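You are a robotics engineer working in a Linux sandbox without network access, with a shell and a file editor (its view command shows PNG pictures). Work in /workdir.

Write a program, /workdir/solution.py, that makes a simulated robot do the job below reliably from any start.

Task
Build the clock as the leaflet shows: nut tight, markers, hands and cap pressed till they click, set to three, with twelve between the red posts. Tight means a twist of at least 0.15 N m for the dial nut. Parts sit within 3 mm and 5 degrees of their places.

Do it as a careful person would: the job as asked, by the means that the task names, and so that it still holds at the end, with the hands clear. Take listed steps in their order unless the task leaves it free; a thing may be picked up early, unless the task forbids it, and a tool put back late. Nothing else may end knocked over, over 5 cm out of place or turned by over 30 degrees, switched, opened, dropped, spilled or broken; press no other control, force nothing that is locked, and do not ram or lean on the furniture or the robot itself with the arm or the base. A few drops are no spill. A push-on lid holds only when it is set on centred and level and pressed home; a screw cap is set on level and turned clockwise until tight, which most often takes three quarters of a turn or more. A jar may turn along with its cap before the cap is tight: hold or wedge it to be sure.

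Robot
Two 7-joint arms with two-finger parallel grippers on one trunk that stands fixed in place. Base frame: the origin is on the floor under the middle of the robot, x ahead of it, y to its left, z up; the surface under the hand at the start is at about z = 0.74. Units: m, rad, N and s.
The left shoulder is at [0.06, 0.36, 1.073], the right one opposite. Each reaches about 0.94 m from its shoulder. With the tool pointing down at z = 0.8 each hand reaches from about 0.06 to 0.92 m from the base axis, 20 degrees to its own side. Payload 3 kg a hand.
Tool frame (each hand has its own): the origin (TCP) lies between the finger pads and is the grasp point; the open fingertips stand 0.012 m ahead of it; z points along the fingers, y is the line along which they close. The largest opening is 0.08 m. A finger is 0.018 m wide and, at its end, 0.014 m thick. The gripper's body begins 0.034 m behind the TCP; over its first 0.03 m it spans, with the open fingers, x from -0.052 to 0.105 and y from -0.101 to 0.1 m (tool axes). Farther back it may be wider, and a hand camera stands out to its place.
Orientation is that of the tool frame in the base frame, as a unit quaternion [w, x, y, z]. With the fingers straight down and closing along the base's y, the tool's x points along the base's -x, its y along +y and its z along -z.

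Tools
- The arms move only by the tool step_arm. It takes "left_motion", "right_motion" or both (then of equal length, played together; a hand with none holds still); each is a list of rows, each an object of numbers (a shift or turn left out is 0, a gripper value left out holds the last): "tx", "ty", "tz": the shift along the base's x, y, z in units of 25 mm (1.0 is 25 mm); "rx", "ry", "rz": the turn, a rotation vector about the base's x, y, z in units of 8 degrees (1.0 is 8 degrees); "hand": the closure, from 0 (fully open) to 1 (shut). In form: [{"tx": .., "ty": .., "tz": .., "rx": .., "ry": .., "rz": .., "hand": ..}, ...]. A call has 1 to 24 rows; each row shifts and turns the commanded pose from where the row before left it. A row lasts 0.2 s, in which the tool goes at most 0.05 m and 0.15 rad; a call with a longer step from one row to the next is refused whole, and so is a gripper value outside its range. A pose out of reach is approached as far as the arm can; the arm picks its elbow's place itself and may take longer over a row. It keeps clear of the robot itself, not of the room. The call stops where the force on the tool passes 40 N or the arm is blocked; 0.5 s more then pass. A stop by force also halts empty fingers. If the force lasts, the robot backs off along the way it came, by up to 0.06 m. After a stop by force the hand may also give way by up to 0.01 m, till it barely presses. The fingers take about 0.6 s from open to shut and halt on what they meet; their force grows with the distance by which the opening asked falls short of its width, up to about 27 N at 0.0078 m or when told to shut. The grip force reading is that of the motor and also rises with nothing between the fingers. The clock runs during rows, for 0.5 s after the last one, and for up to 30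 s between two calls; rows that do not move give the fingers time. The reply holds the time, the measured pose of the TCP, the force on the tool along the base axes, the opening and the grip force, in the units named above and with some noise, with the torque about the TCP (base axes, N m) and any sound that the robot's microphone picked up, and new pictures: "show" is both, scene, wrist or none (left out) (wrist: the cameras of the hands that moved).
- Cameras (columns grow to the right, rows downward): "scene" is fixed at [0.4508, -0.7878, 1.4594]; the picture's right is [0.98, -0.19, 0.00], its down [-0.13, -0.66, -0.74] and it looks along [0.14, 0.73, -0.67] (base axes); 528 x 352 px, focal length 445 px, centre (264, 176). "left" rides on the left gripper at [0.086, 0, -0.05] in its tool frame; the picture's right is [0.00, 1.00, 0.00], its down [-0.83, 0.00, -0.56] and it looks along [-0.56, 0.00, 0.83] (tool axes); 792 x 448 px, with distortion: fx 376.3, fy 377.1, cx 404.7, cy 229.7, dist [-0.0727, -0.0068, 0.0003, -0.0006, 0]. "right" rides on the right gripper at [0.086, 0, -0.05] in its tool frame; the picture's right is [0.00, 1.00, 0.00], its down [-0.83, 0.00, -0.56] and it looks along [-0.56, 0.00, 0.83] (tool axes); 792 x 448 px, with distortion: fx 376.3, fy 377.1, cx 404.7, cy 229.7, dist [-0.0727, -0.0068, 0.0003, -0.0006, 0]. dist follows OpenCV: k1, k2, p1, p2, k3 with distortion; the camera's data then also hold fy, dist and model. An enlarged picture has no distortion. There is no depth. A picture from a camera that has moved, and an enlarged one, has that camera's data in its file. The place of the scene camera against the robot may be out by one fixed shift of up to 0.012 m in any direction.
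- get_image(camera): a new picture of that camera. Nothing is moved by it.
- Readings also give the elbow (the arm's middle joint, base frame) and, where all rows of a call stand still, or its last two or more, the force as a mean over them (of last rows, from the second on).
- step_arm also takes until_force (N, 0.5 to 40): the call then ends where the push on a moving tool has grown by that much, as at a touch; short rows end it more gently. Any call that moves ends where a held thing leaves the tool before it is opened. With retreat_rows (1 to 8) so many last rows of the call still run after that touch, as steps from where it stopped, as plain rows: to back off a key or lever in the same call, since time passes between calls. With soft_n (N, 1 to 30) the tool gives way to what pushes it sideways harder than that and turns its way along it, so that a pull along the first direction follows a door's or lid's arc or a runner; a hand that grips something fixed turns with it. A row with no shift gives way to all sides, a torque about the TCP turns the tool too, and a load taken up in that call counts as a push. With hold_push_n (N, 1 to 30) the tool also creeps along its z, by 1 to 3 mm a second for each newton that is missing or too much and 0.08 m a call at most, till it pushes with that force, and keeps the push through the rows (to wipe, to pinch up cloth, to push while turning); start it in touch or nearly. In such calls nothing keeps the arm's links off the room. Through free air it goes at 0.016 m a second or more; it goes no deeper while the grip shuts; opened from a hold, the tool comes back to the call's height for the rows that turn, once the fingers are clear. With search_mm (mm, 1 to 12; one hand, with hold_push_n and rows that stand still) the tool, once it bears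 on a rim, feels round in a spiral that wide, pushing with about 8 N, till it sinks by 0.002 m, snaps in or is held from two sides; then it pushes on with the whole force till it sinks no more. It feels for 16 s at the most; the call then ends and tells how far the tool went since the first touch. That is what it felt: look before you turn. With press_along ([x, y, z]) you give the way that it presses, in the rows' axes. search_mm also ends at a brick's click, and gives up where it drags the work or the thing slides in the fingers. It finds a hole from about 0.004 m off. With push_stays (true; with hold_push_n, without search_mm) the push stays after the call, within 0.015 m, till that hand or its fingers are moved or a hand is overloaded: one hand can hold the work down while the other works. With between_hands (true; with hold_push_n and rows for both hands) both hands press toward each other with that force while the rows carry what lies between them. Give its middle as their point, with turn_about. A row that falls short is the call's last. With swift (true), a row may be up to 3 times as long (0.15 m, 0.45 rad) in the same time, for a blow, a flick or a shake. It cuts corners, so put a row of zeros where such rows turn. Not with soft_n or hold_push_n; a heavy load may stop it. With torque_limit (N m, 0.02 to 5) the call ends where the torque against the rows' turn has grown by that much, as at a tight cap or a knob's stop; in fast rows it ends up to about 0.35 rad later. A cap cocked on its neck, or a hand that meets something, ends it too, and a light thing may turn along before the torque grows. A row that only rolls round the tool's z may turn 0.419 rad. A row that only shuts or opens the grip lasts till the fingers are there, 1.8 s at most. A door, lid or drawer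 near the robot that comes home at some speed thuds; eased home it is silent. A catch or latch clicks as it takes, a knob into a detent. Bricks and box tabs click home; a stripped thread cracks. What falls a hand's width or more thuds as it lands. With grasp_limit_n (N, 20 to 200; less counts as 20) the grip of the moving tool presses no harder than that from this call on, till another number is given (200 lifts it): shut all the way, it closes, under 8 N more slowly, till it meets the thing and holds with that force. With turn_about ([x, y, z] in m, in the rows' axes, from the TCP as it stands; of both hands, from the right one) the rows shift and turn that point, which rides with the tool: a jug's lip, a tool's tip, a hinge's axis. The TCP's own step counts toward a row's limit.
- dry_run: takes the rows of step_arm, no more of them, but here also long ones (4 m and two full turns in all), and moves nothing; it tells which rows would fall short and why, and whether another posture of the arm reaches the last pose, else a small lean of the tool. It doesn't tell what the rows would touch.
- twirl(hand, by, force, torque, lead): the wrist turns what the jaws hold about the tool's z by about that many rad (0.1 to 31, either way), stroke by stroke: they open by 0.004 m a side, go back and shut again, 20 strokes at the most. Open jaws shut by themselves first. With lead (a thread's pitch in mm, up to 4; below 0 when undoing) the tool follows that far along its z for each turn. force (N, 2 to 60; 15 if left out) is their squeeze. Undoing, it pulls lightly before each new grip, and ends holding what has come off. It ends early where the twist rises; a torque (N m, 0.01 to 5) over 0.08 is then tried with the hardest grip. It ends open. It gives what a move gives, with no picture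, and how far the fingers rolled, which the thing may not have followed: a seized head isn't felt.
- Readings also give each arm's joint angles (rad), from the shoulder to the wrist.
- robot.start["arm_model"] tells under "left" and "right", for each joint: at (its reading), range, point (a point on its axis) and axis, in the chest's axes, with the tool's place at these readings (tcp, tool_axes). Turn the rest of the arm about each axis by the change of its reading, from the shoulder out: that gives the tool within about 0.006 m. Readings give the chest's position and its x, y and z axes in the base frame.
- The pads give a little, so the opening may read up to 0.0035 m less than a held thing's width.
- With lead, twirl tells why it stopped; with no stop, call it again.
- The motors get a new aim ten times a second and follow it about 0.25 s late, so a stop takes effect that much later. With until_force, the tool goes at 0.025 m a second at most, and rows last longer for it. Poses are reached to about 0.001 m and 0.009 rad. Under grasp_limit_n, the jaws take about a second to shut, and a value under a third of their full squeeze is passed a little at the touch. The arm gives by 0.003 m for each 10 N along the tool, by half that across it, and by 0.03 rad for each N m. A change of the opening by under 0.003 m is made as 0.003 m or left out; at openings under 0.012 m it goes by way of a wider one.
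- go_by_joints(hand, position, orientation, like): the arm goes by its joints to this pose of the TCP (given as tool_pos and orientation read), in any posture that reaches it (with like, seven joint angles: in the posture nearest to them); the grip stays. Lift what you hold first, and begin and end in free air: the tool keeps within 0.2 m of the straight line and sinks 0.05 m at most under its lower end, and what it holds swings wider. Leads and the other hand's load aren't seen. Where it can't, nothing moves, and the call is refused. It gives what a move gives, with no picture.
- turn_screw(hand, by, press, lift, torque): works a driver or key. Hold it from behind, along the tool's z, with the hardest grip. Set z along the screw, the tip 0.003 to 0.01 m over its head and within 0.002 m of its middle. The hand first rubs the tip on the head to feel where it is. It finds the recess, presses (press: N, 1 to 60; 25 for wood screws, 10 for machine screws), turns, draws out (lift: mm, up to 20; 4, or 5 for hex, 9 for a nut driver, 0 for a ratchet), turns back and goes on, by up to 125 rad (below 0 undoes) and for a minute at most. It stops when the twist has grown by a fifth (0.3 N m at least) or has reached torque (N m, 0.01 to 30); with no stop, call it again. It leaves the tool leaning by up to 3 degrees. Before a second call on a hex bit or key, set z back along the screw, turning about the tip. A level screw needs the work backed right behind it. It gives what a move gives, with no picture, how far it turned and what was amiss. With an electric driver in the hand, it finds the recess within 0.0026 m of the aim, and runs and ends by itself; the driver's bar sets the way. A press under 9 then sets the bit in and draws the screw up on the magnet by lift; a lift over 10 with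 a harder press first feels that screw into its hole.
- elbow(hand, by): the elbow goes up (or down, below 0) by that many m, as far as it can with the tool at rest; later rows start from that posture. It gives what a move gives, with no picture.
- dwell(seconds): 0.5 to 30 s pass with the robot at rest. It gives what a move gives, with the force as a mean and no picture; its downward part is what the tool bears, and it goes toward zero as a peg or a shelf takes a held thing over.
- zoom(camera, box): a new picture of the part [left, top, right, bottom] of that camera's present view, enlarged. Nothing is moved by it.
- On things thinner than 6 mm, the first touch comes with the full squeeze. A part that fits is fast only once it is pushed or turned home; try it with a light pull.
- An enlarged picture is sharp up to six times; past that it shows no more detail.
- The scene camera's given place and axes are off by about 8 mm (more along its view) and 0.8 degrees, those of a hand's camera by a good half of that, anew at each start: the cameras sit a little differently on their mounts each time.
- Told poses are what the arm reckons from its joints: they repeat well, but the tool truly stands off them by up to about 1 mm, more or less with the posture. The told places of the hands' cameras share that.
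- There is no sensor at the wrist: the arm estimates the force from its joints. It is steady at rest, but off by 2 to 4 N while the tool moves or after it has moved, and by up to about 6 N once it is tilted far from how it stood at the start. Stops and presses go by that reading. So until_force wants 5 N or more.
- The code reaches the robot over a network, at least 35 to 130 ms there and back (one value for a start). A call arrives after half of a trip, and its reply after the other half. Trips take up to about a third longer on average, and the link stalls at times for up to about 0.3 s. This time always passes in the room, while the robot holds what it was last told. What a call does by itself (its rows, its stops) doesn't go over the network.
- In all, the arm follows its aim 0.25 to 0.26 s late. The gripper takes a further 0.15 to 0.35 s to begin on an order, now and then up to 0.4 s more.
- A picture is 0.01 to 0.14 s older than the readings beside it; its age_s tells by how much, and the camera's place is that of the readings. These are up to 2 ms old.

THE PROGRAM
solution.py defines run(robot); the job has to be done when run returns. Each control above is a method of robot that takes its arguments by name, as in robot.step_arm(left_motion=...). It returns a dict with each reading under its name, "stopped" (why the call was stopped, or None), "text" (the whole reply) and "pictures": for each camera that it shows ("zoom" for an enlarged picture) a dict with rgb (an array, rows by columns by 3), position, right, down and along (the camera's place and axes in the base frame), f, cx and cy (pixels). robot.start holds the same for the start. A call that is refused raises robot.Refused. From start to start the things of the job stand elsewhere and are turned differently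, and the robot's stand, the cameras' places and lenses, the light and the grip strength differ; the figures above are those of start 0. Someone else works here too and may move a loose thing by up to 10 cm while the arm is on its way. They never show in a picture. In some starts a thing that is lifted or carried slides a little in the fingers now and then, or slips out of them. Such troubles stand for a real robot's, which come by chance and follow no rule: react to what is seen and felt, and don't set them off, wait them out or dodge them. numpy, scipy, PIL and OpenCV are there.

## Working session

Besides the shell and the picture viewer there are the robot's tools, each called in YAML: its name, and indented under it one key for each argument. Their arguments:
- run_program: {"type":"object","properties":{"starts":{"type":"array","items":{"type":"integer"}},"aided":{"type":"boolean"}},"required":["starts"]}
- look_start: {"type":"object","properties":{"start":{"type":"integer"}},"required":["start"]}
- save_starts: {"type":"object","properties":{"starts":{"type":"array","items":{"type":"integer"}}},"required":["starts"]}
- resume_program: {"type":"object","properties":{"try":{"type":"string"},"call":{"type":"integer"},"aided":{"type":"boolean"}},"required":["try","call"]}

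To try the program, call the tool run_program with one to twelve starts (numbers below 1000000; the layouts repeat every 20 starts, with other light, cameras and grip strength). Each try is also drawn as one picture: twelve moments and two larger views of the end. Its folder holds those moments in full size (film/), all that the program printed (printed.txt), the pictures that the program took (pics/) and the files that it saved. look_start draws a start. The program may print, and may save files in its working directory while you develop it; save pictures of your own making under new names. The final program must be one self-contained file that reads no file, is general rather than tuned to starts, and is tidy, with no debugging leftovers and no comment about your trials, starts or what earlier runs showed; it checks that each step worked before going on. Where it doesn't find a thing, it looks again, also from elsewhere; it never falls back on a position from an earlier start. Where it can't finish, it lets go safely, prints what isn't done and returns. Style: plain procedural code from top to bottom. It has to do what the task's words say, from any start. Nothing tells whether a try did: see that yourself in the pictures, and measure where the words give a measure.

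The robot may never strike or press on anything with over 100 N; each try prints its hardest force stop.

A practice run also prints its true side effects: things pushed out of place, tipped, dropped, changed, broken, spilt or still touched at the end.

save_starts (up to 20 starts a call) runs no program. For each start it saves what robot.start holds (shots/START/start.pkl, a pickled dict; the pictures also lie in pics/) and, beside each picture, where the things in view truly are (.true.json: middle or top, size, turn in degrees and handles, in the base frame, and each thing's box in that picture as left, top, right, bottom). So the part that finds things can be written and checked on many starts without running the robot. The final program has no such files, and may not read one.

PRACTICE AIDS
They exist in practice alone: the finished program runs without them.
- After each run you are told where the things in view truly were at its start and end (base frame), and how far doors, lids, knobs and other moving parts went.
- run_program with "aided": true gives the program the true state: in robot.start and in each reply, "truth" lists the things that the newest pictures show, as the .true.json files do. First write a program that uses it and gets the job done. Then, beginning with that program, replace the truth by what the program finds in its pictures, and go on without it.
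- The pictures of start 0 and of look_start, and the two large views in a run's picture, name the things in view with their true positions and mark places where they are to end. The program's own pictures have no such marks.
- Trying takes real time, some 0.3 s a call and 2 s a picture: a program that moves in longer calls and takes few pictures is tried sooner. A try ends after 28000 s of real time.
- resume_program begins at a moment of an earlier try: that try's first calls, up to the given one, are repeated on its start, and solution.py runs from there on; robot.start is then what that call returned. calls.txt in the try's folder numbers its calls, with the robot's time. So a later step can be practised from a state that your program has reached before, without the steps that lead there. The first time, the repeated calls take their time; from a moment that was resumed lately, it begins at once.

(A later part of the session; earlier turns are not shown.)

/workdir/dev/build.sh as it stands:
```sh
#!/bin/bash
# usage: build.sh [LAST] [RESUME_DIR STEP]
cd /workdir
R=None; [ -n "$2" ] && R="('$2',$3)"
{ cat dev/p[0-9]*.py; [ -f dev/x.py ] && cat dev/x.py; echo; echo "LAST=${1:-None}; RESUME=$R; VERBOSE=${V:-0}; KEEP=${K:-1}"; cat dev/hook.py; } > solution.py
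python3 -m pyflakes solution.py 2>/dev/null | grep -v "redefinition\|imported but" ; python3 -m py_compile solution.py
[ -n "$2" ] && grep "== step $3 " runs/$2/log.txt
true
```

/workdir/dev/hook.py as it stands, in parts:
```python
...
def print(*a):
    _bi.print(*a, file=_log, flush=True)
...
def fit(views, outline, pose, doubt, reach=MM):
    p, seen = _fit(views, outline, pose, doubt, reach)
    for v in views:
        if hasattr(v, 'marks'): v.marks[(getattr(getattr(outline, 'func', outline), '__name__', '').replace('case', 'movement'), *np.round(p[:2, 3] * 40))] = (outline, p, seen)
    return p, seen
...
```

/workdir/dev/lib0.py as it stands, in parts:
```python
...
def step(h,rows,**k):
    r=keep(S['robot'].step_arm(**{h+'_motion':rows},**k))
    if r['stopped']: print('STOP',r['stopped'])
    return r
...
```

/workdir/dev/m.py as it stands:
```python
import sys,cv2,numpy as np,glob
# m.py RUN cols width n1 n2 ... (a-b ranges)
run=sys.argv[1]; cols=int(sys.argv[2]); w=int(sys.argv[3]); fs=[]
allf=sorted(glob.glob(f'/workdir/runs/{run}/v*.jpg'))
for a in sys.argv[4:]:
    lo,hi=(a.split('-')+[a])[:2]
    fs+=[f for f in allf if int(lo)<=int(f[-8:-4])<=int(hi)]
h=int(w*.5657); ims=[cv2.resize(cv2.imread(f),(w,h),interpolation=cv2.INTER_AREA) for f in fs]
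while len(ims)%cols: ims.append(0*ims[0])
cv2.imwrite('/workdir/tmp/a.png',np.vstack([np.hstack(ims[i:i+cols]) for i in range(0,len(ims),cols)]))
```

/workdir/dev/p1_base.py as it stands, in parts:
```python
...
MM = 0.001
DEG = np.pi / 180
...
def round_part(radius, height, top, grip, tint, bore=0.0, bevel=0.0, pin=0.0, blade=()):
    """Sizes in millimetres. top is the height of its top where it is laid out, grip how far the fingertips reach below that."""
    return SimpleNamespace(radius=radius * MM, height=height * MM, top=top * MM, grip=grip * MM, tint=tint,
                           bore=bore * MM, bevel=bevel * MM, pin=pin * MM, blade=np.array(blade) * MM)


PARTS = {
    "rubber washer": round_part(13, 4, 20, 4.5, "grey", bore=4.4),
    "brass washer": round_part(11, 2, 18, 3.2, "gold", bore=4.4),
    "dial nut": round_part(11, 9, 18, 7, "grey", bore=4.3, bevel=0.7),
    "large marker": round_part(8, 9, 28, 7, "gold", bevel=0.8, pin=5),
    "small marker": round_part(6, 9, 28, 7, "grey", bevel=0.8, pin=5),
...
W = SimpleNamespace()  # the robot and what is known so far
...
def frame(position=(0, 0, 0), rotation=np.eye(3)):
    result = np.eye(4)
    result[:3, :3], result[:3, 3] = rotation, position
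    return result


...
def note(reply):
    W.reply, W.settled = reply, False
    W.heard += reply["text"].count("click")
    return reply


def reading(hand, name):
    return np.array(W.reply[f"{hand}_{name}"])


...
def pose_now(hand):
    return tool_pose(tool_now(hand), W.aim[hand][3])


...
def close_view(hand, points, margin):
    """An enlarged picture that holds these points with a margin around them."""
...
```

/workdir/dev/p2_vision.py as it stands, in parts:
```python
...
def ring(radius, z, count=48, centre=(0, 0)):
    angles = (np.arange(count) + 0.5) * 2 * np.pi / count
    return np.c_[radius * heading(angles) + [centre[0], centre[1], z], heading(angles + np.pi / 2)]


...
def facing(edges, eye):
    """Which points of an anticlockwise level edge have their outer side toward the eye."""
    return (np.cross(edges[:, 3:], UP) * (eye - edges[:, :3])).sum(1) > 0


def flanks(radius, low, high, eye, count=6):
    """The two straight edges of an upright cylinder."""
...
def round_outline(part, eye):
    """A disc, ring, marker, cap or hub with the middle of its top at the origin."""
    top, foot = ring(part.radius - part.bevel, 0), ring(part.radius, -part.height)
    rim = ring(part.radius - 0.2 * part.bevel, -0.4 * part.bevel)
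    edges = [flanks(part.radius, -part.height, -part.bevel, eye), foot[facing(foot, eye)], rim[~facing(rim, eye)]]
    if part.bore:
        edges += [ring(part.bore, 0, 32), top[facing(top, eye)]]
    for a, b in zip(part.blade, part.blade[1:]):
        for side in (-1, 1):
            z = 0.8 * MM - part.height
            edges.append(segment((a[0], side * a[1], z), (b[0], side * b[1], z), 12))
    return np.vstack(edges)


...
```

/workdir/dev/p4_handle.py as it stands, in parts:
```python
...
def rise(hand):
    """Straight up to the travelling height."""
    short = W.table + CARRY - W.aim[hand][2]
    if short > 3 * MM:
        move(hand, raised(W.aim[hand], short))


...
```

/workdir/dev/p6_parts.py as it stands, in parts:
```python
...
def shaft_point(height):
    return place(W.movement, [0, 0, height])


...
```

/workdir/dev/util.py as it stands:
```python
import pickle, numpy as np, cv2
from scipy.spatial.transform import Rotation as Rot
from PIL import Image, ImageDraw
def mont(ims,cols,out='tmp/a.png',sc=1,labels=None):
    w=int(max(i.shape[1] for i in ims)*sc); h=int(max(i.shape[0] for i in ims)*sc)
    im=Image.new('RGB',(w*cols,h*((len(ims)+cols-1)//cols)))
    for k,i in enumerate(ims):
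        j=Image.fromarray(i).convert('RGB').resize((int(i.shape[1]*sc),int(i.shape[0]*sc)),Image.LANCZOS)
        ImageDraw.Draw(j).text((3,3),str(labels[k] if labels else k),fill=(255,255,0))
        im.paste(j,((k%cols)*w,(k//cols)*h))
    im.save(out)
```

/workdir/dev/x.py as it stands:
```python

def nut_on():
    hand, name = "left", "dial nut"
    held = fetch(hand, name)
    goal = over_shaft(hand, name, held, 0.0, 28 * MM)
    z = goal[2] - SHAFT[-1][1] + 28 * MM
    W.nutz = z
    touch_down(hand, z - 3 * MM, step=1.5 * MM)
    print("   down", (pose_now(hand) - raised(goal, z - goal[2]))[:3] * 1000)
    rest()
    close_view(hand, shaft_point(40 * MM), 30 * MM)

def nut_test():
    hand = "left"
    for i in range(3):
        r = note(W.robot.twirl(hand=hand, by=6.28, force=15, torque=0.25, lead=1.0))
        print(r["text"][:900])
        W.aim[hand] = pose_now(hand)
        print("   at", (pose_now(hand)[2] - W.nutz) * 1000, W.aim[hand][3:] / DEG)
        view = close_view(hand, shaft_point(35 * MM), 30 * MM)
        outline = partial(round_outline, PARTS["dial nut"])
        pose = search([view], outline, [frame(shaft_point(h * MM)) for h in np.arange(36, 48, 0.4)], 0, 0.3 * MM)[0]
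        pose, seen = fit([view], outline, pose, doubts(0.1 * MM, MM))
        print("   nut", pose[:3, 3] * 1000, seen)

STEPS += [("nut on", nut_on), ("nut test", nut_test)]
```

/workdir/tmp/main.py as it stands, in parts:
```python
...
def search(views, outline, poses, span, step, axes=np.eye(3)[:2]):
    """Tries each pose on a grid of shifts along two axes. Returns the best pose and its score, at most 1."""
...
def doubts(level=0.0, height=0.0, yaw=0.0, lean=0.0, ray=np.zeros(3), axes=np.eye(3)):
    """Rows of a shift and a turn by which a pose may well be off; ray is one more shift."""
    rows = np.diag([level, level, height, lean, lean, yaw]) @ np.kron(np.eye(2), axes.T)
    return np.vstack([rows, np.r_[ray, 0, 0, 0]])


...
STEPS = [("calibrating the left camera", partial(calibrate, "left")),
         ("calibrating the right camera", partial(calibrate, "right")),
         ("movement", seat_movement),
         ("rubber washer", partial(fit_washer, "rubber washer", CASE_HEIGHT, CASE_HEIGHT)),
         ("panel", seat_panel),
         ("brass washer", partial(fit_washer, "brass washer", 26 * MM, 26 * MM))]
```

resume_program:
  try: "013_start14"
  call: 227

```text
start 14: the program ran to its end; ended at 362 s after 61 calls; force stops 0; side effects: none; picture: runs/014_start14/film.png
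truly, at the start (base frame, m): clock cradle middle [0.593, -0.047, 0.772], turned -89.0 degrees; clock movement middle [0.373, -0.304, 0.78], turned -90.0 degrees; rubber washer middle [0.56, 0.264, 0.758], turned -90.0 degrees; poured panel middle [0.584, -0.327, 0.792], turned -89.0 degrees; brass washer middle [0.56, 0.21, 0.757], turned -90.0 degrees; dial nut middle [0.546, 0.164, 0.753], turned 83.0 degrees; large marker middle [0.405, 0.264, 0.761], turned -90.0 degrees; small marker middle [0.449, 0.264, 0.761], turned -90.0 degrees; small marker middle [0.449, 0.218, 0.761], turned -90.0 degrees; large marker middle [0.405, 0.218, 0.761], turned -90.0 degrees; small marker middle [0.449, 0.172, 0.761], turned -90.0 degrees; small marker middle [0.449, 0.126, 0.761], turned -90.0 degrees; large marker middle [0.405, 0.172, 0.761], turned -90.0 degrees; small marker middle [0.493, 0.264, 0.761], turned -90.0 degrees; small marker middle [0.493, 0.218, 0.761], turned -90.0 degrees; large marker middle [0.405, 0.126, 0.761], turned -90.0 degrees
truly, at the end (base frame, m): clock cradle middle [0.593, -0.047, 0.772], turned -89.0 degrees; clock movement middle [0.602, -0.046, 0.804], turned -89.0 degrees; poured panel middle [0.592, -0.047, 0.797], turned -89.0 degrees; brass washer middle [0.592, -0.047, 0.801], turned -90.0 degrees; dial nut middle [0.546, 0.164, 0.753], turned 83.0 degrees; large marker middle [0.405, 0.264, 0.761], turned -90.0 degrees; small marker middle [0.449, 0.264, 0.761], turned -90.0 degrees; small marker middle [0.449, 0.218, 0.761], turned -90.0 degrees; large marker middle [0.405, 0.218, 0.761], turned -90.0 degrees; small marker middle [0.449, 0.172, 0.761], turned -90.0 degrees; small marker middle [0.449, 0.126, 0.761],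 turned -90.0 degrees; large marker middle [0.405, 0.172, 0.761], turned -90.0 degrees; small marker middle [0.493, 0.264, 0.761], turned -90.0 degrees; small marker middle [0.493, 0.218, 0.761], turned -90.0 degrees; large marker middle [0.405, 0.126, 0.761], turned -90.0 degrees; small marker middle [0.493, 0.172, 0.761], turned -90.0 degrees
FAILED
```

```bash
cd /workdir; cat runs/014_start14/log.txt | cut -c1-220; python3 dev/m.py 014_start14 3 660 227-330; ls runs/014_start14/*.jpg
```

```text
== step 6 nut on call 227 real 0 elbow y 0.00
  #228 t318 step_arm 1{'hand': 0.575}  l [592.5 -45.8 880.1] F[-1. -2.  0.] w34.8 
  #229 t320 step_arm 6  l [546.1 164.7 879.9] F[-1. -1.  0.] w34.8 
  #232 t323 step_arm 4  l [ 529.7  170.7 1019.8] F[-0. -1. -2.] w34.8 
  #238 t326 step_arm 1{'hand': 0.575}  l [ 530.1  170.5 1020.1] F[ 0. -1. -2.] w34.8 
  #239 t328 step_arm 4  l [546.1 164.4 880.4] F[ 0. -0. -0.] w34.8 
  #242 t330 step_arm 3  l [ 550.5  169.7 1000.1] F[-0. -1. -0.] w34.8 
  #248 t333 step_arm 1{'hand': 0.575}  l [550.4 169.6 999.8] F[-0. -1.  0.] w34.8 
  #249 t334 step_arm 4  l [546.5 164.7 879.7] F[-1. -0. -1.] w34.8 
  #252 t338 step_arm 7  l [ 520.1  -19.6 1039.7] F[ 1.  0. -2.] w34.8 
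  #258 t342 step_arm 8  l [ 449.9  280.8 1000.5] F[ 2. -1. -0.] w34.8 
  #264 t345 step_arm 4  l [ 360.1  319.6 1049.8] F[-1.  1. -2.] w34.8 
  #265 t347 step_arm 6  r [ 509.8 -300.9 1079.8] F[-0. -0.  1.] w79.7 
  #271 t352 step_arm 3  r [ 550.  -300.2  999.5] F[-0.  0.  1.] w79.7 
  #277 t356 step_arm 6  r [ 520.  -100.7 1040. ] F[-2. -1.  1.] w79.7 
  #283 t360 step_arm 9  r [ 450.  -450.7 1000.4] F[1. 1. 2.] w79.7 
Traceback (most recent call last):
  File "solution.py", line 1370, in run
    step()
    ~~~~^^
  File "solution.py", line 1279, in nut_on
    held = fetch(hand, name)
  File "solution.py", line 1081, in fetch
    raise Trouble(f"the {name} was not found")
<run_path>.Trouble: the dial nut was not found

runs/014_start14/v0231.jpg
runs/014_start14/v0237.jpg
runs/014_start14/v0241.jpg
runs/014_start14/v0247.jpg
runs/014_start14/v0251.jpg
runs/014_start14/v0257.jpg
runs/014_start14/v0263.jpg
runs/014_start14/v0270.jpg
runs/014_start14/v0276.jpg
runs/014_start14/v0282.jpg
runs/014_start14/v0288.jpg
```

View /workdir/tmp/a.png

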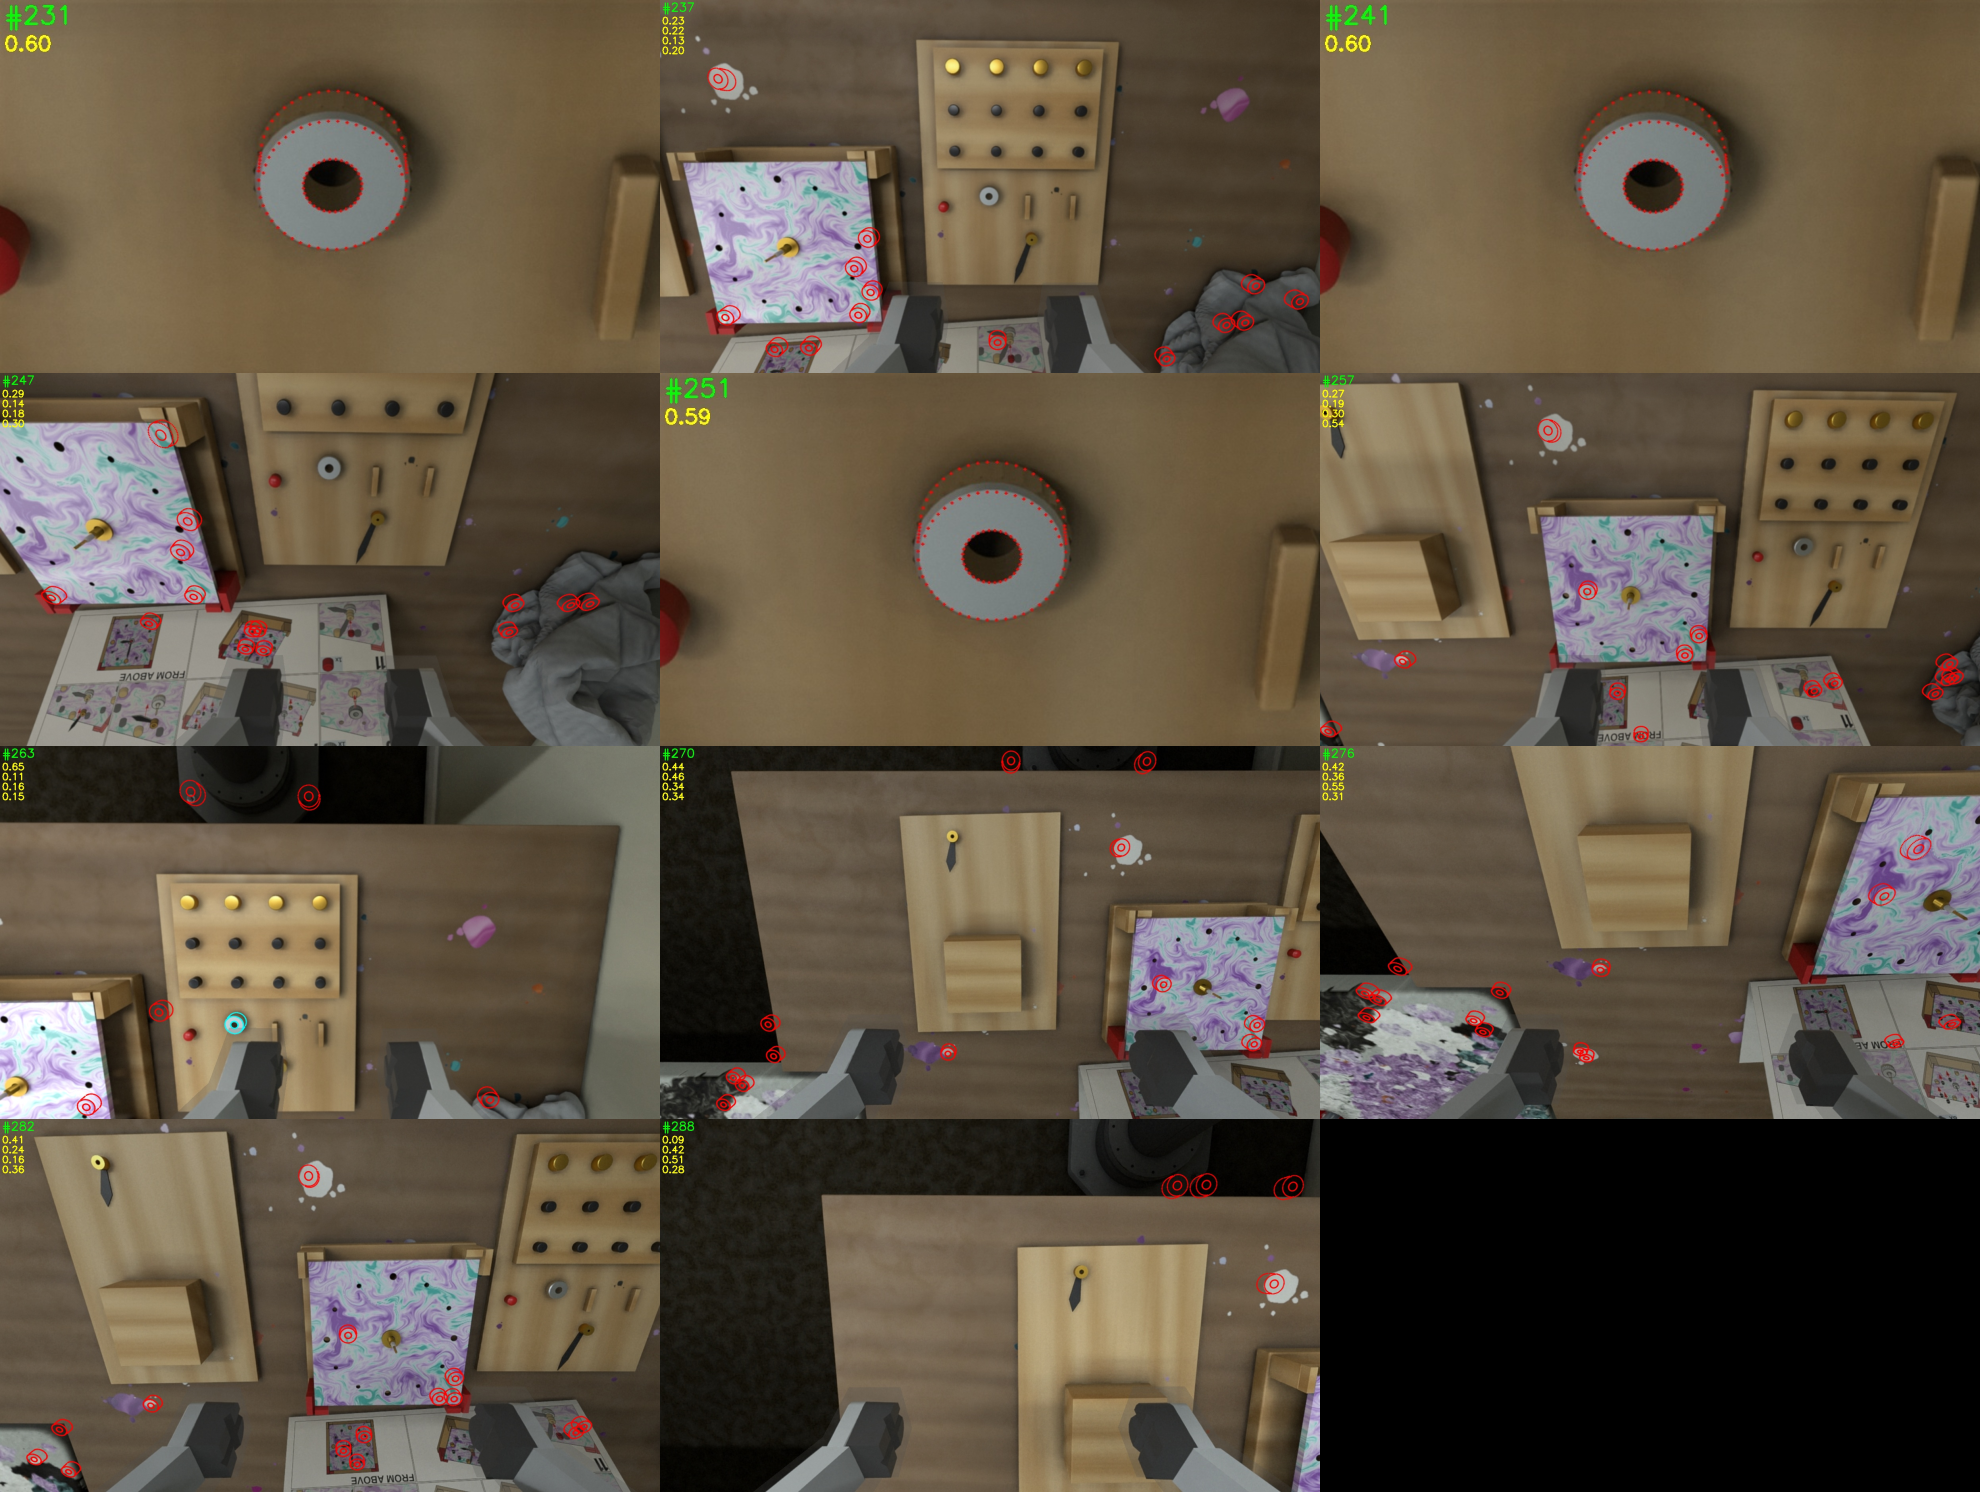

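```bash
cd /workdir; cat dev/data.py; python3 - <<'EOF'
import cv2
im=cv2.imread('/workdir/runs/014_start14/v0231.jpg'); print(im.shape)
h,w=im.shape[:2]
cv2.imwrite('/workdir/tmp/a.png',cv2.resize(im[int(h*.18):int(h*.75),int(w*.33):int(w*.68)],None,fx=4,fy=4,interpolation=cv2.INTER_CUBIC))
EOF
```

```text
import sys,glob,pickle; sys.path.insert(0,'dev')
from util import mont
def load_main():
    src=''.join(open(f).read() for f in sorted(glob.glob('dev/p[0-9]*.py')))
    open('tmp/main.py','w').write(src)
    return src
load_main(); sys.path.insert(0,'tmp')
from main import *
def load(s,run='007'):
    d=pickle.load(open(f'runs/{run}_start{s}/data.pkl','rb'))
    for t,v in d['views']:
        v.rgb=cv2.imdecode(v.rgb,1); v.clear=cv2.imdecode(v.clear,0); v.shade=np.log(v.rgb.astype(np.float32)+16)
    W.mount=dict(d['mount']); W.table=TABLE_Z; W.mount_doubt={h:8*MM for h in HANDS}
    for t,v in d['views']:
        v.tool[:3,3]=v.read[:3,3]; v.camera=v.tool@W.mount[v.hand]
    return d
STARTS=[1,3,4,10,14,18]
def rgb_of(v): return np.clip(np.exp(v.shade)-16,0,255).astype('u1')
def draw(v,items,im=None,r=1):
    im=rgb_of(v).copy() if im is None else im
    for outline,pose in items:
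        pts,px,n=traced(v,outline,pose)
        for p in px:
            if np.abs(p).max()<5000: cv2.circle(im,(int(round(p[0]*16)),int(round(p[1]*16))),r*16,(0,255,255),-1,cv2.LINE_AA,4)
    return im
def ring_outline(r): return lambda eye: ring(r,0,24)
np.set_printoptions(suppress=True,linewidth=170)
import json
def truth_of(s):
    T={}
    for f in glob.glob(f'shots/{s}/pics/*.true.json'):
        d=json.load(open(f))
        for t in (d if isinstance(d,list) else d.get('things',d)):
            if t not in T.setdefault(t['name'],[]): T[t['name']].append(t)
    return T
def tune(make,p0,items,reach=(2*MM,MM,.6*MM,.5*MM)):
    """make(p)->outline ; items: (views,pose,doubt). p in mm"""
    p=np.array(p0,float); xs=[np.zeros(len(d)) for _,_,d in items]
    def pose_of(pose,d,x):
        sh,sp=(x@d).reshape(2,3); return frame(pose[:3,3]+sh,turn(sp)@pose[:3,:3])
    for r in reach:
        obs=[]
        for k,(vs,pose,d) in enumerate(items):
            P=pose_of(pose,d,xs[k])
            for v in vs:
                eye=place(inverse(P),v.camera[:3,3]); pts,px,n=traced(v,make(p*MM),P); sc=pixels_per_metre(v,P[:3,3])
                f,sure,seen=nearby_edges(v,px,n,max(2,r*sc)); obs.append((k,v,eye,px+f[:,None]*n,n,np.sqrt(sure*seen)/sc/MM))
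        cuts=np.cumsum([len(p)]+[len(x) for x in xs])[:-1]
        def res(y):
            q,*X=np.split(y,cuts); o=make(q*MM); out=[0.01*(q-p0),0.1*np.concatenate(X)]
            for k,v,eye,tg,n,w in obs:
                e=o(eye)
                out.append(((project(v,place(pose_of(items[k][1],items[k][2],X[k]),e[:,:3]))-tg)*n).sum(1)*w if len(e)==len(n) else np.zeros(len(n)))
            return np.concatenate(out)
        y=least_squares(res,np.r_[p,np.concatenate(xs)],loss='cauchy',f_scale=r/MM/3,max_nfev=12).x
        p,*xs=np.split(y,cuts)
    return p,[pose_of(pose,d,x) for (_,pose,d),x in zip(items,xs)]
(447, 792, 3)
```

View /workdir/tmp/a.png

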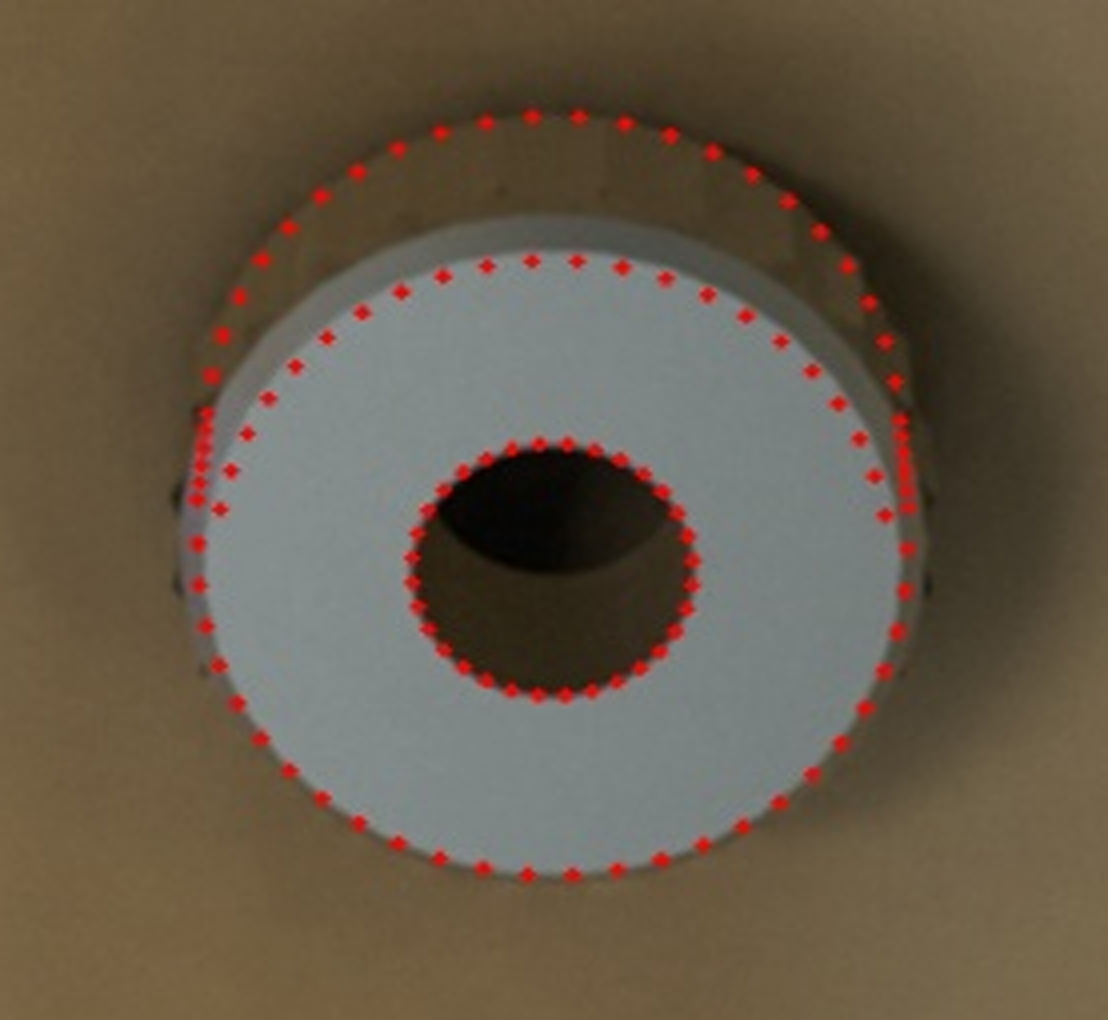

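```bash
cd /workdir; python3 - <<'EOF'
import re
p='dev/p2_vision.py'; s=open(p).read()
old=s[s.index("    top, foot = ring(part.radius - part.bevel, 0)"):s.index("    for a, b in zip(part.blade, part.blade[1:]):")]
new='''    foot, rim = ring(part.radius, -part.height), ring(part.radius - 0.2 * part.bevel, -0.4 * part.bevel)
    edges = [foot[facing(foot, eye)]]
    if part.bore:
        edges += [ring(part.bore, 0, 32), ring(part.radius - part.bevel, 0)]
    else:
        edges += [flanks(part.radius, -part.height, -part.bevel, eye), rim[~facing(rim, eye)]]
'''
open(p,'w').write(s.replace(old,new))
p='dev/p1_base.py'; s=open(p).read()
s=s.replace('round_part(11, 9, 18, 7, "grey", bore=4.3, bevel=0.7)','round_part(11.4, 9, 18, 7, "grey", bore=4.3, bevel=0.75)')
open(p,'w').write(s)
EOF
dev/build.sh 8 013_start14 6
```

```text
== step 6 end call 227
```

resume_program:
  try: "013_start14"
  call: 227

```text
start 14: the program ran to its end; ended at 332 s after 14 calls; force stops 0; side effects: none; picture: runs/015_start14/film.png
truly, at the start (base frame, m): clock cradle middle [0.593, -0.047, 0.772], turned -89.0 degrees; clock movement middle [0.373, -0.304, 0.78], turned -90.0 degrees; rubber washer middle [0.56, 0.264, 0.758], turned -90.0 degrees; poured panel middle [0.584, -0.327, 0.792], turned -89.0 degrees; brass washer middle [0.56, 0.21, 0.757], turned -90.0 degrees; dial nut middle [0.546, 0.164, 0.753], turned 83.0 degrees; large marker middle [0.405, 0.264, 0.761], turned -90.0 degrees; small marker middle [0.449, 0.264, 0.761], turned -90.0 degrees; small marker middle [0.449, 0.218, 0.761], turned -90.0 degrees; large marker middle [0.405, 0.218, 0.761], turned -90.0 degrees; small marker middle [0.449, 0.172, 0.761], turned -90.0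 degrees; small marker middle [0.449, 0.126, 0.761], turned -90.0 degrees; large marker middle [0.405, 0.172, 0.761], turned -90.0 degrees; small marker middle [0.493, 0.264, 0.761], turned -90.0 degrees; small marker middle [0.493, 0.218, 0.761], turned -90.0 degrees; large marker middle [0.405, 0.126, 0.761], turned -90.0 degrees
truly, at the end (base frame, m): clock cradle middle [0.593, -0.047, 0.772], turned -89.0 degrees; clock movement middle [0.602, -0.046, 0.804], turned -89.0 degrees; poured panel middle [0.592, -0.047, 0.797], turned -89.0 degrees; brass washer middle [0.592, -0.047, 0.801], turned -90.0 degrees; dial nut middle [0.559, 0.113, 0.753], turned 60.0 degrees; large marker middle [0.405, 0.264, 0.761], turned -90.0 degrees; small marker middle [0.449, 0.264, 0.761], turned -90.0 degrees; small marker middle [0.449, 0.218, 0.761], turned -90.0 degrees; large marker middle [0.405, 0.218, 0.761], turned -90.0 degrees; small marker middle [0.449, 0.172, 0.761], turned -90.0 degrees; small marker middle [0.449, 0.126, 0.761], turned -90.0 degrees; large marker middle [0.405, 0.172, 0.761], turned -90.0 degrees; small marker middle [0.493, 0.264, 0.761], turned -90.0 degrees; small marker middle [0.493, 0.218, 0.761], turned -90.0 degrees; large marker middle [0.405, 0.126, 0.761], turned -90.0 degrees; small marker middle [0.493, 0.172, 0.761], turned -90.0 degrees
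FAILED
```

```bash
cd /workdir; cat runs/015_start14/log.txt | cut -c1-260; python3 dev/m.py 015_start14 3 660 227-330; cat runs/015_start14/calls.txt | tail -15 | cut -c1-200
```

```text
== step 6 nut on call 227 real 0 elbow y 0.00
  #228 t318 step_arm 1{'hand': 0.5650000000000001}  l [592.5 -45.8 880.1] F[-1. -2. -0.] w34.8 
  #229 t320 step_arm 6  l [546.5 164.5 879.9] F[-1. -0.  0.] w34.8 
  #232 t322 step_arm 3  l [546.6 165.6 792.1] F[-1. -0. -1.] w34.8 
   part dial nut [546.62 164.73 757.66] 0.91 [np.True_, np.True_]
  #235 t324 step_arm 1  l [546.2 165.5 773.9] F[-0.  1. -1.] w34.8 
  #236 t326 step_arm 8 {'until_force': 6.0} l [546.7 165.3 762.3] F[ 1.  0. -0.] w34.8 
  #237 t328 step_arm 1{'hand': 1.0}  l [546.6 165.4 762.5] F[1. 0. 0.] w21.8 
   grip [-0.03 -0.57  4.84]
  #239 t330 step_arm 3  l [546.9 165.1 777.5] F[ 0. -1. -2.] w21.8 
  #240 t331 step_arm 3  l [546.  164.7 879.6] F[-0. -0. -1.] w21.8 
  #241 t332 step_arm 6  l [566.8  74.  879.9] F[-0.  0. -1.] w0.0 stopped in row 3 (left hand): the held thing left the tool; the commanded pose is now the measured one
travel(hand, goal)
    ~~~~~~^^^^^^^^^^^^
  File "solution.py", line 818, in travel
    cross(hand, raised(goal, max(0.0, W.table + CARRY - goal[2])))
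    ~~~~~^^^^^^^^^^^^^^^^^^^^^^^^^^^^^^^^^^^^^^^^^^^^^^^^^^^^^^^^^
  File "solution.py", line 801, in cross
    move(hand, goal if small else unturned)
    ~~~~^^^^^^^^^^^^^^^^^^^^^^^^^^^^^^^^^^^
  File "solution.py", line 208, in move
    move_hands({hand: goal}, speed)
    ~~~~~~~~~~^^^^^^^^^^^^^^^^^^^^^
  File "solution.py", line 198, in move_hands
    raise Trouble(f"a move was stopped: {stopped}")
<run_path>.Trouble: a move was stopped: stopped in row 3 (left hand): the held thing left the tool; the commanded pose is now the measured one

227 316.3 s dwell
228 318.1 s step_arm
229 319.9 s step_arm
230 321.0 s dwell
231 321.1 s zoom
232 322.3 s step_arm
233 323.4 s dwell
234 323.4 s zoom
235 324.3 s step_arm
236 326.5 s step_arm
237 327.7 s step_arm
238 328.7 s dwell
239 329.9 s step_arm
240 331.1 s step_arm
241 332.4 s step_arm
```

View /workdir/tmp/a.png

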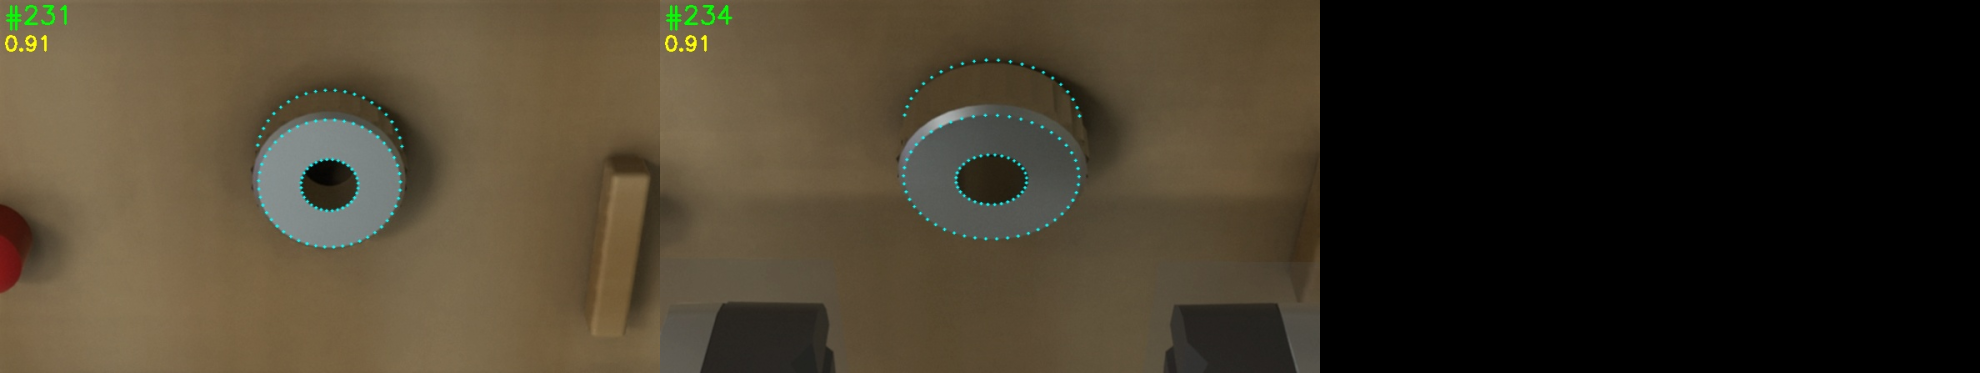

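```bash
cd /workdir; cat >> dev/x.py <<'EOF'

def again(step):
    def go():
        for _ in range(3):
            try:
                return step()
            except Trouble as trouble:
                print("TROUBLE", trouble); W.views.clear()
    return go
STEPS[6] = ("nut on", again(nut_on))
EOF
dev/build.sh 8 013_start14 6
```

```text
== step 6 end call 227
```

resume_program:
  try: "013_start14"
  call: 227

```text
start 14: the program ran to its end; ended at 429 s after 35 calls; force stops 0; side effects: none; picture: runs/016_start14/film.png
truly, at the start (base frame, m): clock cradle middle [0.593, -0.047, 0.772], turned -89.0 degrees; clock movement middle [0.373, -0.304, 0.78], turned -90.0 degrees; rubber washer middle [0.56, 0.264, 0.758], turned -90.0 degrees; poured panel middle [0.584, -0.327, 0.792], turned -89.0 degrees; brass washer middle [0.56, 0.21, 0.757], turned -90.0 degrees; dial nut middle [0.546, 0.164, 0.753], turned 83.0 degrees; large marker middle [0.405, 0.264, 0.761], turned -90.0 degrees; small marker middle [0.449, 0.264, 0.761], turned -90.0 degrees; small marker middle [0.449, 0.218, 0.761], turned -90.0 degrees; large marker middle [0.405, 0.218, 0.761], turned -90.0 degrees; small marker middle [0.449, 0.172, 0.761], turned -90.0 degrees; small marker middle [0.449, 0.126, 0.761], turned -90.0 degrees; large marker middle [0.405, 0.172, 0.761], turned -90.0 degrees; small marker middle [0.493, 0.264, 0.761], turned -90.0 degrees; small marker middle [0.493, 0.218, 0.761], turned -90.0 degrees; large marker middle [0.405, 0.126, 0.761], turned -90.0 degrees
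truly, at the end (base frame, m): clock cradle middle [0.593, -0.047, 0.772], turned -89.0 degrees; clock movement middle [0.602, -0.047, 0.804], turned -90.0 degrees; poured panel middle [0.592, -0.047, 0.797], turned -89.0 degrees; brass washer middle [0.592, -0.047, 0.801], turned -90.0 degrees; dial nut middle [0.593, -0.047, 0.81], turned 83.0 degrees; large marker middle [0.405, 0.264, 0.761], turned -90.0 degrees; small marker middle [0.449, 0.264, 0.761], turned -90.0 degrees; small marker middle [0.449, 0.218, 0.761], turned -90.0 degrees; large marker middle [0.405, 0.218, 0.761], turned -90.0 degrees; small marker middle [0.449, 0.172, 0.761], turned -90.0 degrees; small marker middle [0.449, 0.126, 0.761], turned -90.0 degrees; large marker middle [0.405, 0.172, 0.761], turned -90.0 degrees; small marker middle [0.493, 0.264, 0.761], turned -90.0 degrees; small marker middle [0.493, 0.218, 0.761], turned -90.0 degrees; large marker middle [0.405, 0.126, 0.761], turned -90.0 degrees; small marker middle [0.493, 0.172, 0.761], turned -90.0 degrees
```

```bash
cd /workdir; cat runs/016_start14/log.txt | cut -c1-520 | grep -v "^left_\|^right_\|^chest\|^time"; python3 dev/m.py 016_start14 3 660 240-330
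```

```text
== step 6 nut on call 227 real 0 elbow y 0.00
  #228 t318 step_arm 1{'hand': 0.5650000000000001}  l [592.5 -45.8 880.1] F[-1. -2. -0.] w34.8 
  #229 t320 step_arm 6  l [545.9 164.6 880.1] F[-1. -0. -0.] w34.8 
  #232 t322 step_arm 3  l [546.9 164.7 793. ] F[-0. -0. -1.] w34.8 
   part dial nut [546.54 164.65 757.81] 0.88 [np.True_, np.True_]
  #235 t324 step_arm 1  l [546.8 165.  773.9] F[ 0.  1. -1.] w34.8 
  #236 t326 step_arm 8 {'until_force': 6.0} l [546.8 165.  762.5] F[ 0.  1. -1.] w34.8 
  #237 t328 step_arm 1{'hand': 1.0}  l [546.9 165.1 762.4] F[ 1.  1. -1.] w21.8 
   grip [ 0.36 -0.35  4.59]
  #239 t330 step_arm 3  l [546.5 165.3 777.2] F[ 0. -1. -1.] w21.8 
  #240 t331 step_arm 3  l [545.8 164.7 880.4] F[-0. -1.  0.] w21.8 
  #241 t333 step_arm 6  l [594.1 -44.7 880.1] F[-1. -0. -3.] w21.8 
  #242 t335 go_by_joints 0 [ 0.64  0.59  0.01  1.73 -0.    0.81 -0.65] l [594.2 -44.8 879.7] F[ 1. -0. -0.] w21.8 
  #243 t336 step_arm 1  l [593.4 -45.4 859.3] F[1. 1. 0.] w21.8 
  #246 t340 go_by_joints 0 [ 0.67  0.63 -0.02  1.73  0.02  0.78  0.64] l [593.4 -45.3 859.2] F[-0. -0. -1.] w21.8 
   held [0.46 0.46 4.59] was [0.36 0.   4.59] [0.  0.1 0. ] 0.62
   shaft [592.91 -45.48 773.65] [-0.84 -0.13 -0.07] 0.74
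  #249 t342 step_arm 1  l [593.  -46.6 850.5] F[ 1. -0.  0.] w21.8 
  #250 t347 step_arm 24 {'until_force': 6.0} l [593.8 -46.1 822. ] F[-0. -0.  1.] w21.8 stopped in row 22 (left hand): the force on the tool changed by as much as was asked; the commanded pose now lies on the row's line, as far along as the tool got
   down [ 0.43 -0.17  6.76]
== step 7 nut test call 252 real 22 elbow y 0.30
  #253 t367 twirl 0 {'by': 6.28, 'force': 15, 'torque': 0.25, 'lead': 1.0} l [593.2 -45.6 821.1] F[ 0.  0. -2.] w35.0 fingers rolled: 6.283 strokes: 3
fingers rolled: 6.283
strokes: 3
   at 5.858510375729931 [-180.      0.23    0.11]
   nut [592.91 -45.51 815.88] 0.37254901960784315
  #256 t397 twirl 0 {'by': 6.28, 'force': 15, 'torque': 0.25, 'lead': 1.0} l [592.7 -45.8 820. ] F[-0. -0. -1.] w35.0 fingers rolled: 6.283 strokes: 3
fingers rolled: 6.283
strokes: 3
   at 4.75851037572983 [-179.66    0.46    0.23]
   nut [592.91 -45.52 815.39] 0.3137254901960784
  #259 t426 twirl 0 {'by': 6.28, 'force': 15, 'torque': 0.25, 'lead': 1.0} l [593.5 -46.2 818.9] F[ 1. -0. -0.] w35.0 fingers rolled: 6.283 strokes: 3
fingers rolled: 6.283
strokes: 3
   at 3.65851037572984 [-179.31    0.57    0.46]
   nut [592.91 -45.48 813.56] 0.19607843137254902
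== step 8 end call 262
```

View /workdir/tmp/a.png

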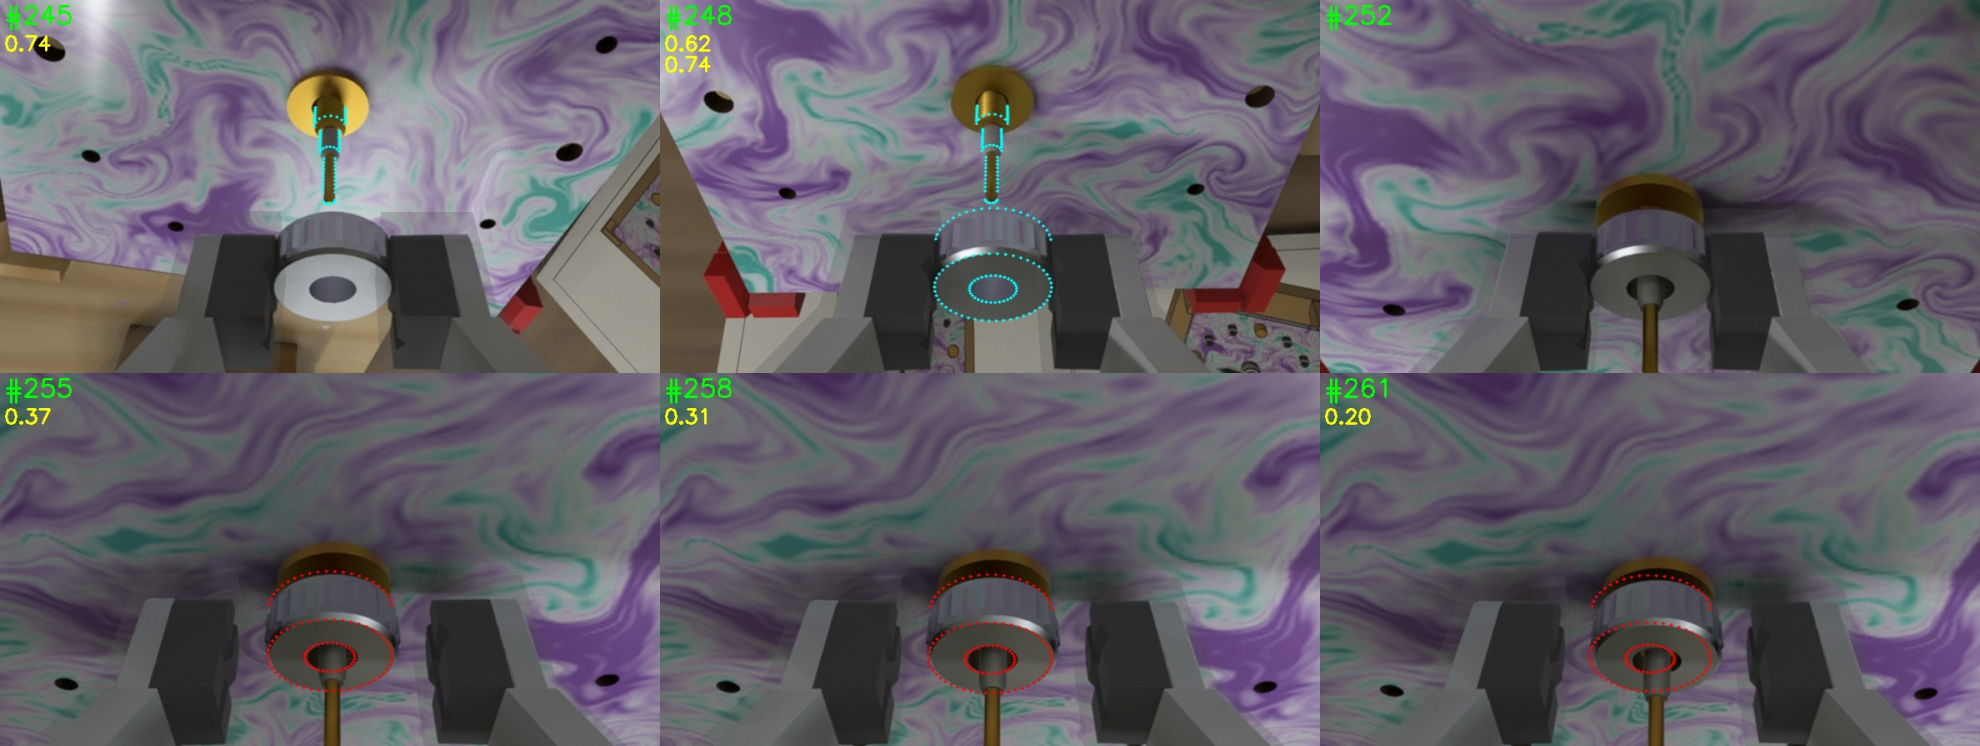

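```bash
cd /workdir; cat >> dev/x.py <<'EOF'

def nut_test2():
    hand = "left"
    for i in range(2):
        r = note(W.robot.twirl(hand=hand, by=31, force=15, torque=0.24, lead=1.0))
        print({k: v for k, v in r.items() if not k.startswith(("left_", "right_", "chest", "text"))}, r["left_wrist_torque"])
        W.aim[hand] = pose_now(hand)
        print("   at", (pose_now(hand)[2] - W.nutz) * 1000, W.aim[hand][3:] / DEG, reading(hand, "joint angles"))
        view = close_view(hand, shaft_point(35 * MM), 30 * MM)
        outline = partial(round_outline, PARTS["dial nut"])
        pose = search([view], outline, [frame(shaft_point(h * MM)) for h in np.arange(36, 48, 0.4)], 0, 0.3 * MM)[0]
        pose, seen = fit([view], outline, pose, doubts(1 * MM, MM))
        print("   nut", pose[:3, 3] * 1000, seen)
        if r["fingers rolled"] < 30: break
    rise(hand)
STEPS += [("nut test", nut_test2)]
EOF
dev/build.sh 9 016_start14 8
```

```text
== step 8 end call 262
```

resume_program:
  try: "016_start14"
  call: 262

```text
start 14: the program ran to its end; ended at 494 s after 5 calls; force stops 0; side effects: none; picture: runs/017_start14/film.png
truly, at the start (base frame, m): clock cradle middle [0.593, -0.047, 0.772], turned -89.0 degrees; clock movement middle [0.373, -0.304, 0.78], turned -90.0 degrees; rubber washer middle [0.56, 0.264, 0.758], turned -90.0 degrees; poured panel middle [0.584, -0.327, 0.792], turned -89.0 degrees; brass washer middle [0.56, 0.21, 0.757], turned -90.0 degrees; dial nut middle [0.546, 0.164, 0.753], turned 83.0 degrees; large marker middle [0.405, 0.264, 0.761], turned -90.0 degrees; small marker middle [0.449, 0.264, 0.761], turned -90.0 degrees; small marker middle [0.449, 0.218, 0.761], turned -90.0 degrees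; large marker middle [0.405, 0.218, 0.761], turned -90.0 degrees; small marker middle [0.449, 0.172, 0.761], turned -90.0 degrees; small marker middle [0.449, 0.126, 0.761], turned -90.0 degrees; large marker middle [0.405, 0.172, 0.761], turned -90.0 degrees; small marker middle [0.493, 0.264, 0.761], turned -90.0 degrees; small marker middle [0.493, 0.218, 0.761], turned -90.0 degrees; large marker middle [0.405, 0.126, 0.761], turned -90.0 degrees
truly, at the end (base frame, m): clock cradle middle [0.593, -0.047, 0.772], turned -89.0 degrees; clock movement middle [0.603, -0.047, 0.804], turned -90.0 degrees; poured panel middle [0.592, -0.047, 0.797], turned -89.0 degrees; brass washer middle [0.593, -0.047, 0.801], turned -89.0 degrees; dial nut middle [0.593, -0.047, 0.807], turned 175.0 degrees; large marker middle [0.405, 0.264, 0.761], turned -90.0 degrees; small marker middle [0.449, 0.264, 0.761], turned -90.0 degrees; small marker middle [0.449, 0.218, 0.761], turned -90.0 degrees; large marker middle [0.405, 0.218, 0.761], turned -90.0 degrees; small marker middle [0.449, 0.172, 0.761], turned -90.0 degrees; small marker middle [0.449, 0.126, 0.761], turned -90.0 degrees; large marker middle [0.405, 0.172, 0.761], turned -90.0 degrees; small marker middle [0.493, 0.264, 0.761], turned -90.0 degrees; small marker middle [0.493, 0.218, 0.761], turned -90.0 degrees; large marker middle [0.405, 0.126, 0.761], turned -90.0 degrees; small marker middle [0.493, 0.172, 0.761], turned -90.0 degrees
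```

```bash
cd /workdir; cat runs/017_start14/log.txt | cut -c1-720; python3 dev/m.py 017_start14 2 660 240-330
```

```text
== step 8 nut test call 262 real 0 elbow y 0.00
  #263 t491 twirl 0 {'by': 31, 'force': 15, 'torque': 0.24, 'lead': 1.0} l [593.3 -46.5 817.2] F[ 0. -1. -0.] w35.5 fingers rolled: 17.104 strokes: 6
{'stopped': None, 'time': 490.9, 'fingers rolled': 17.104, 'strokes': 6, 'pictures': {}} [0.0, -0.05, -0.04]
   at 1.958510375729916 [-259.45    0.75   -0.18] [-0.    0.92  0.78  1.66 -0.81  0.91 -3.42]
   nut [593.   -46.22 811.48] 0.8235294117647058
  #266 t493 step_arm 2  l [592.5 -46.2 879.8] F[1. 0. 0.] w35.5 
== step 9 end call 267
```

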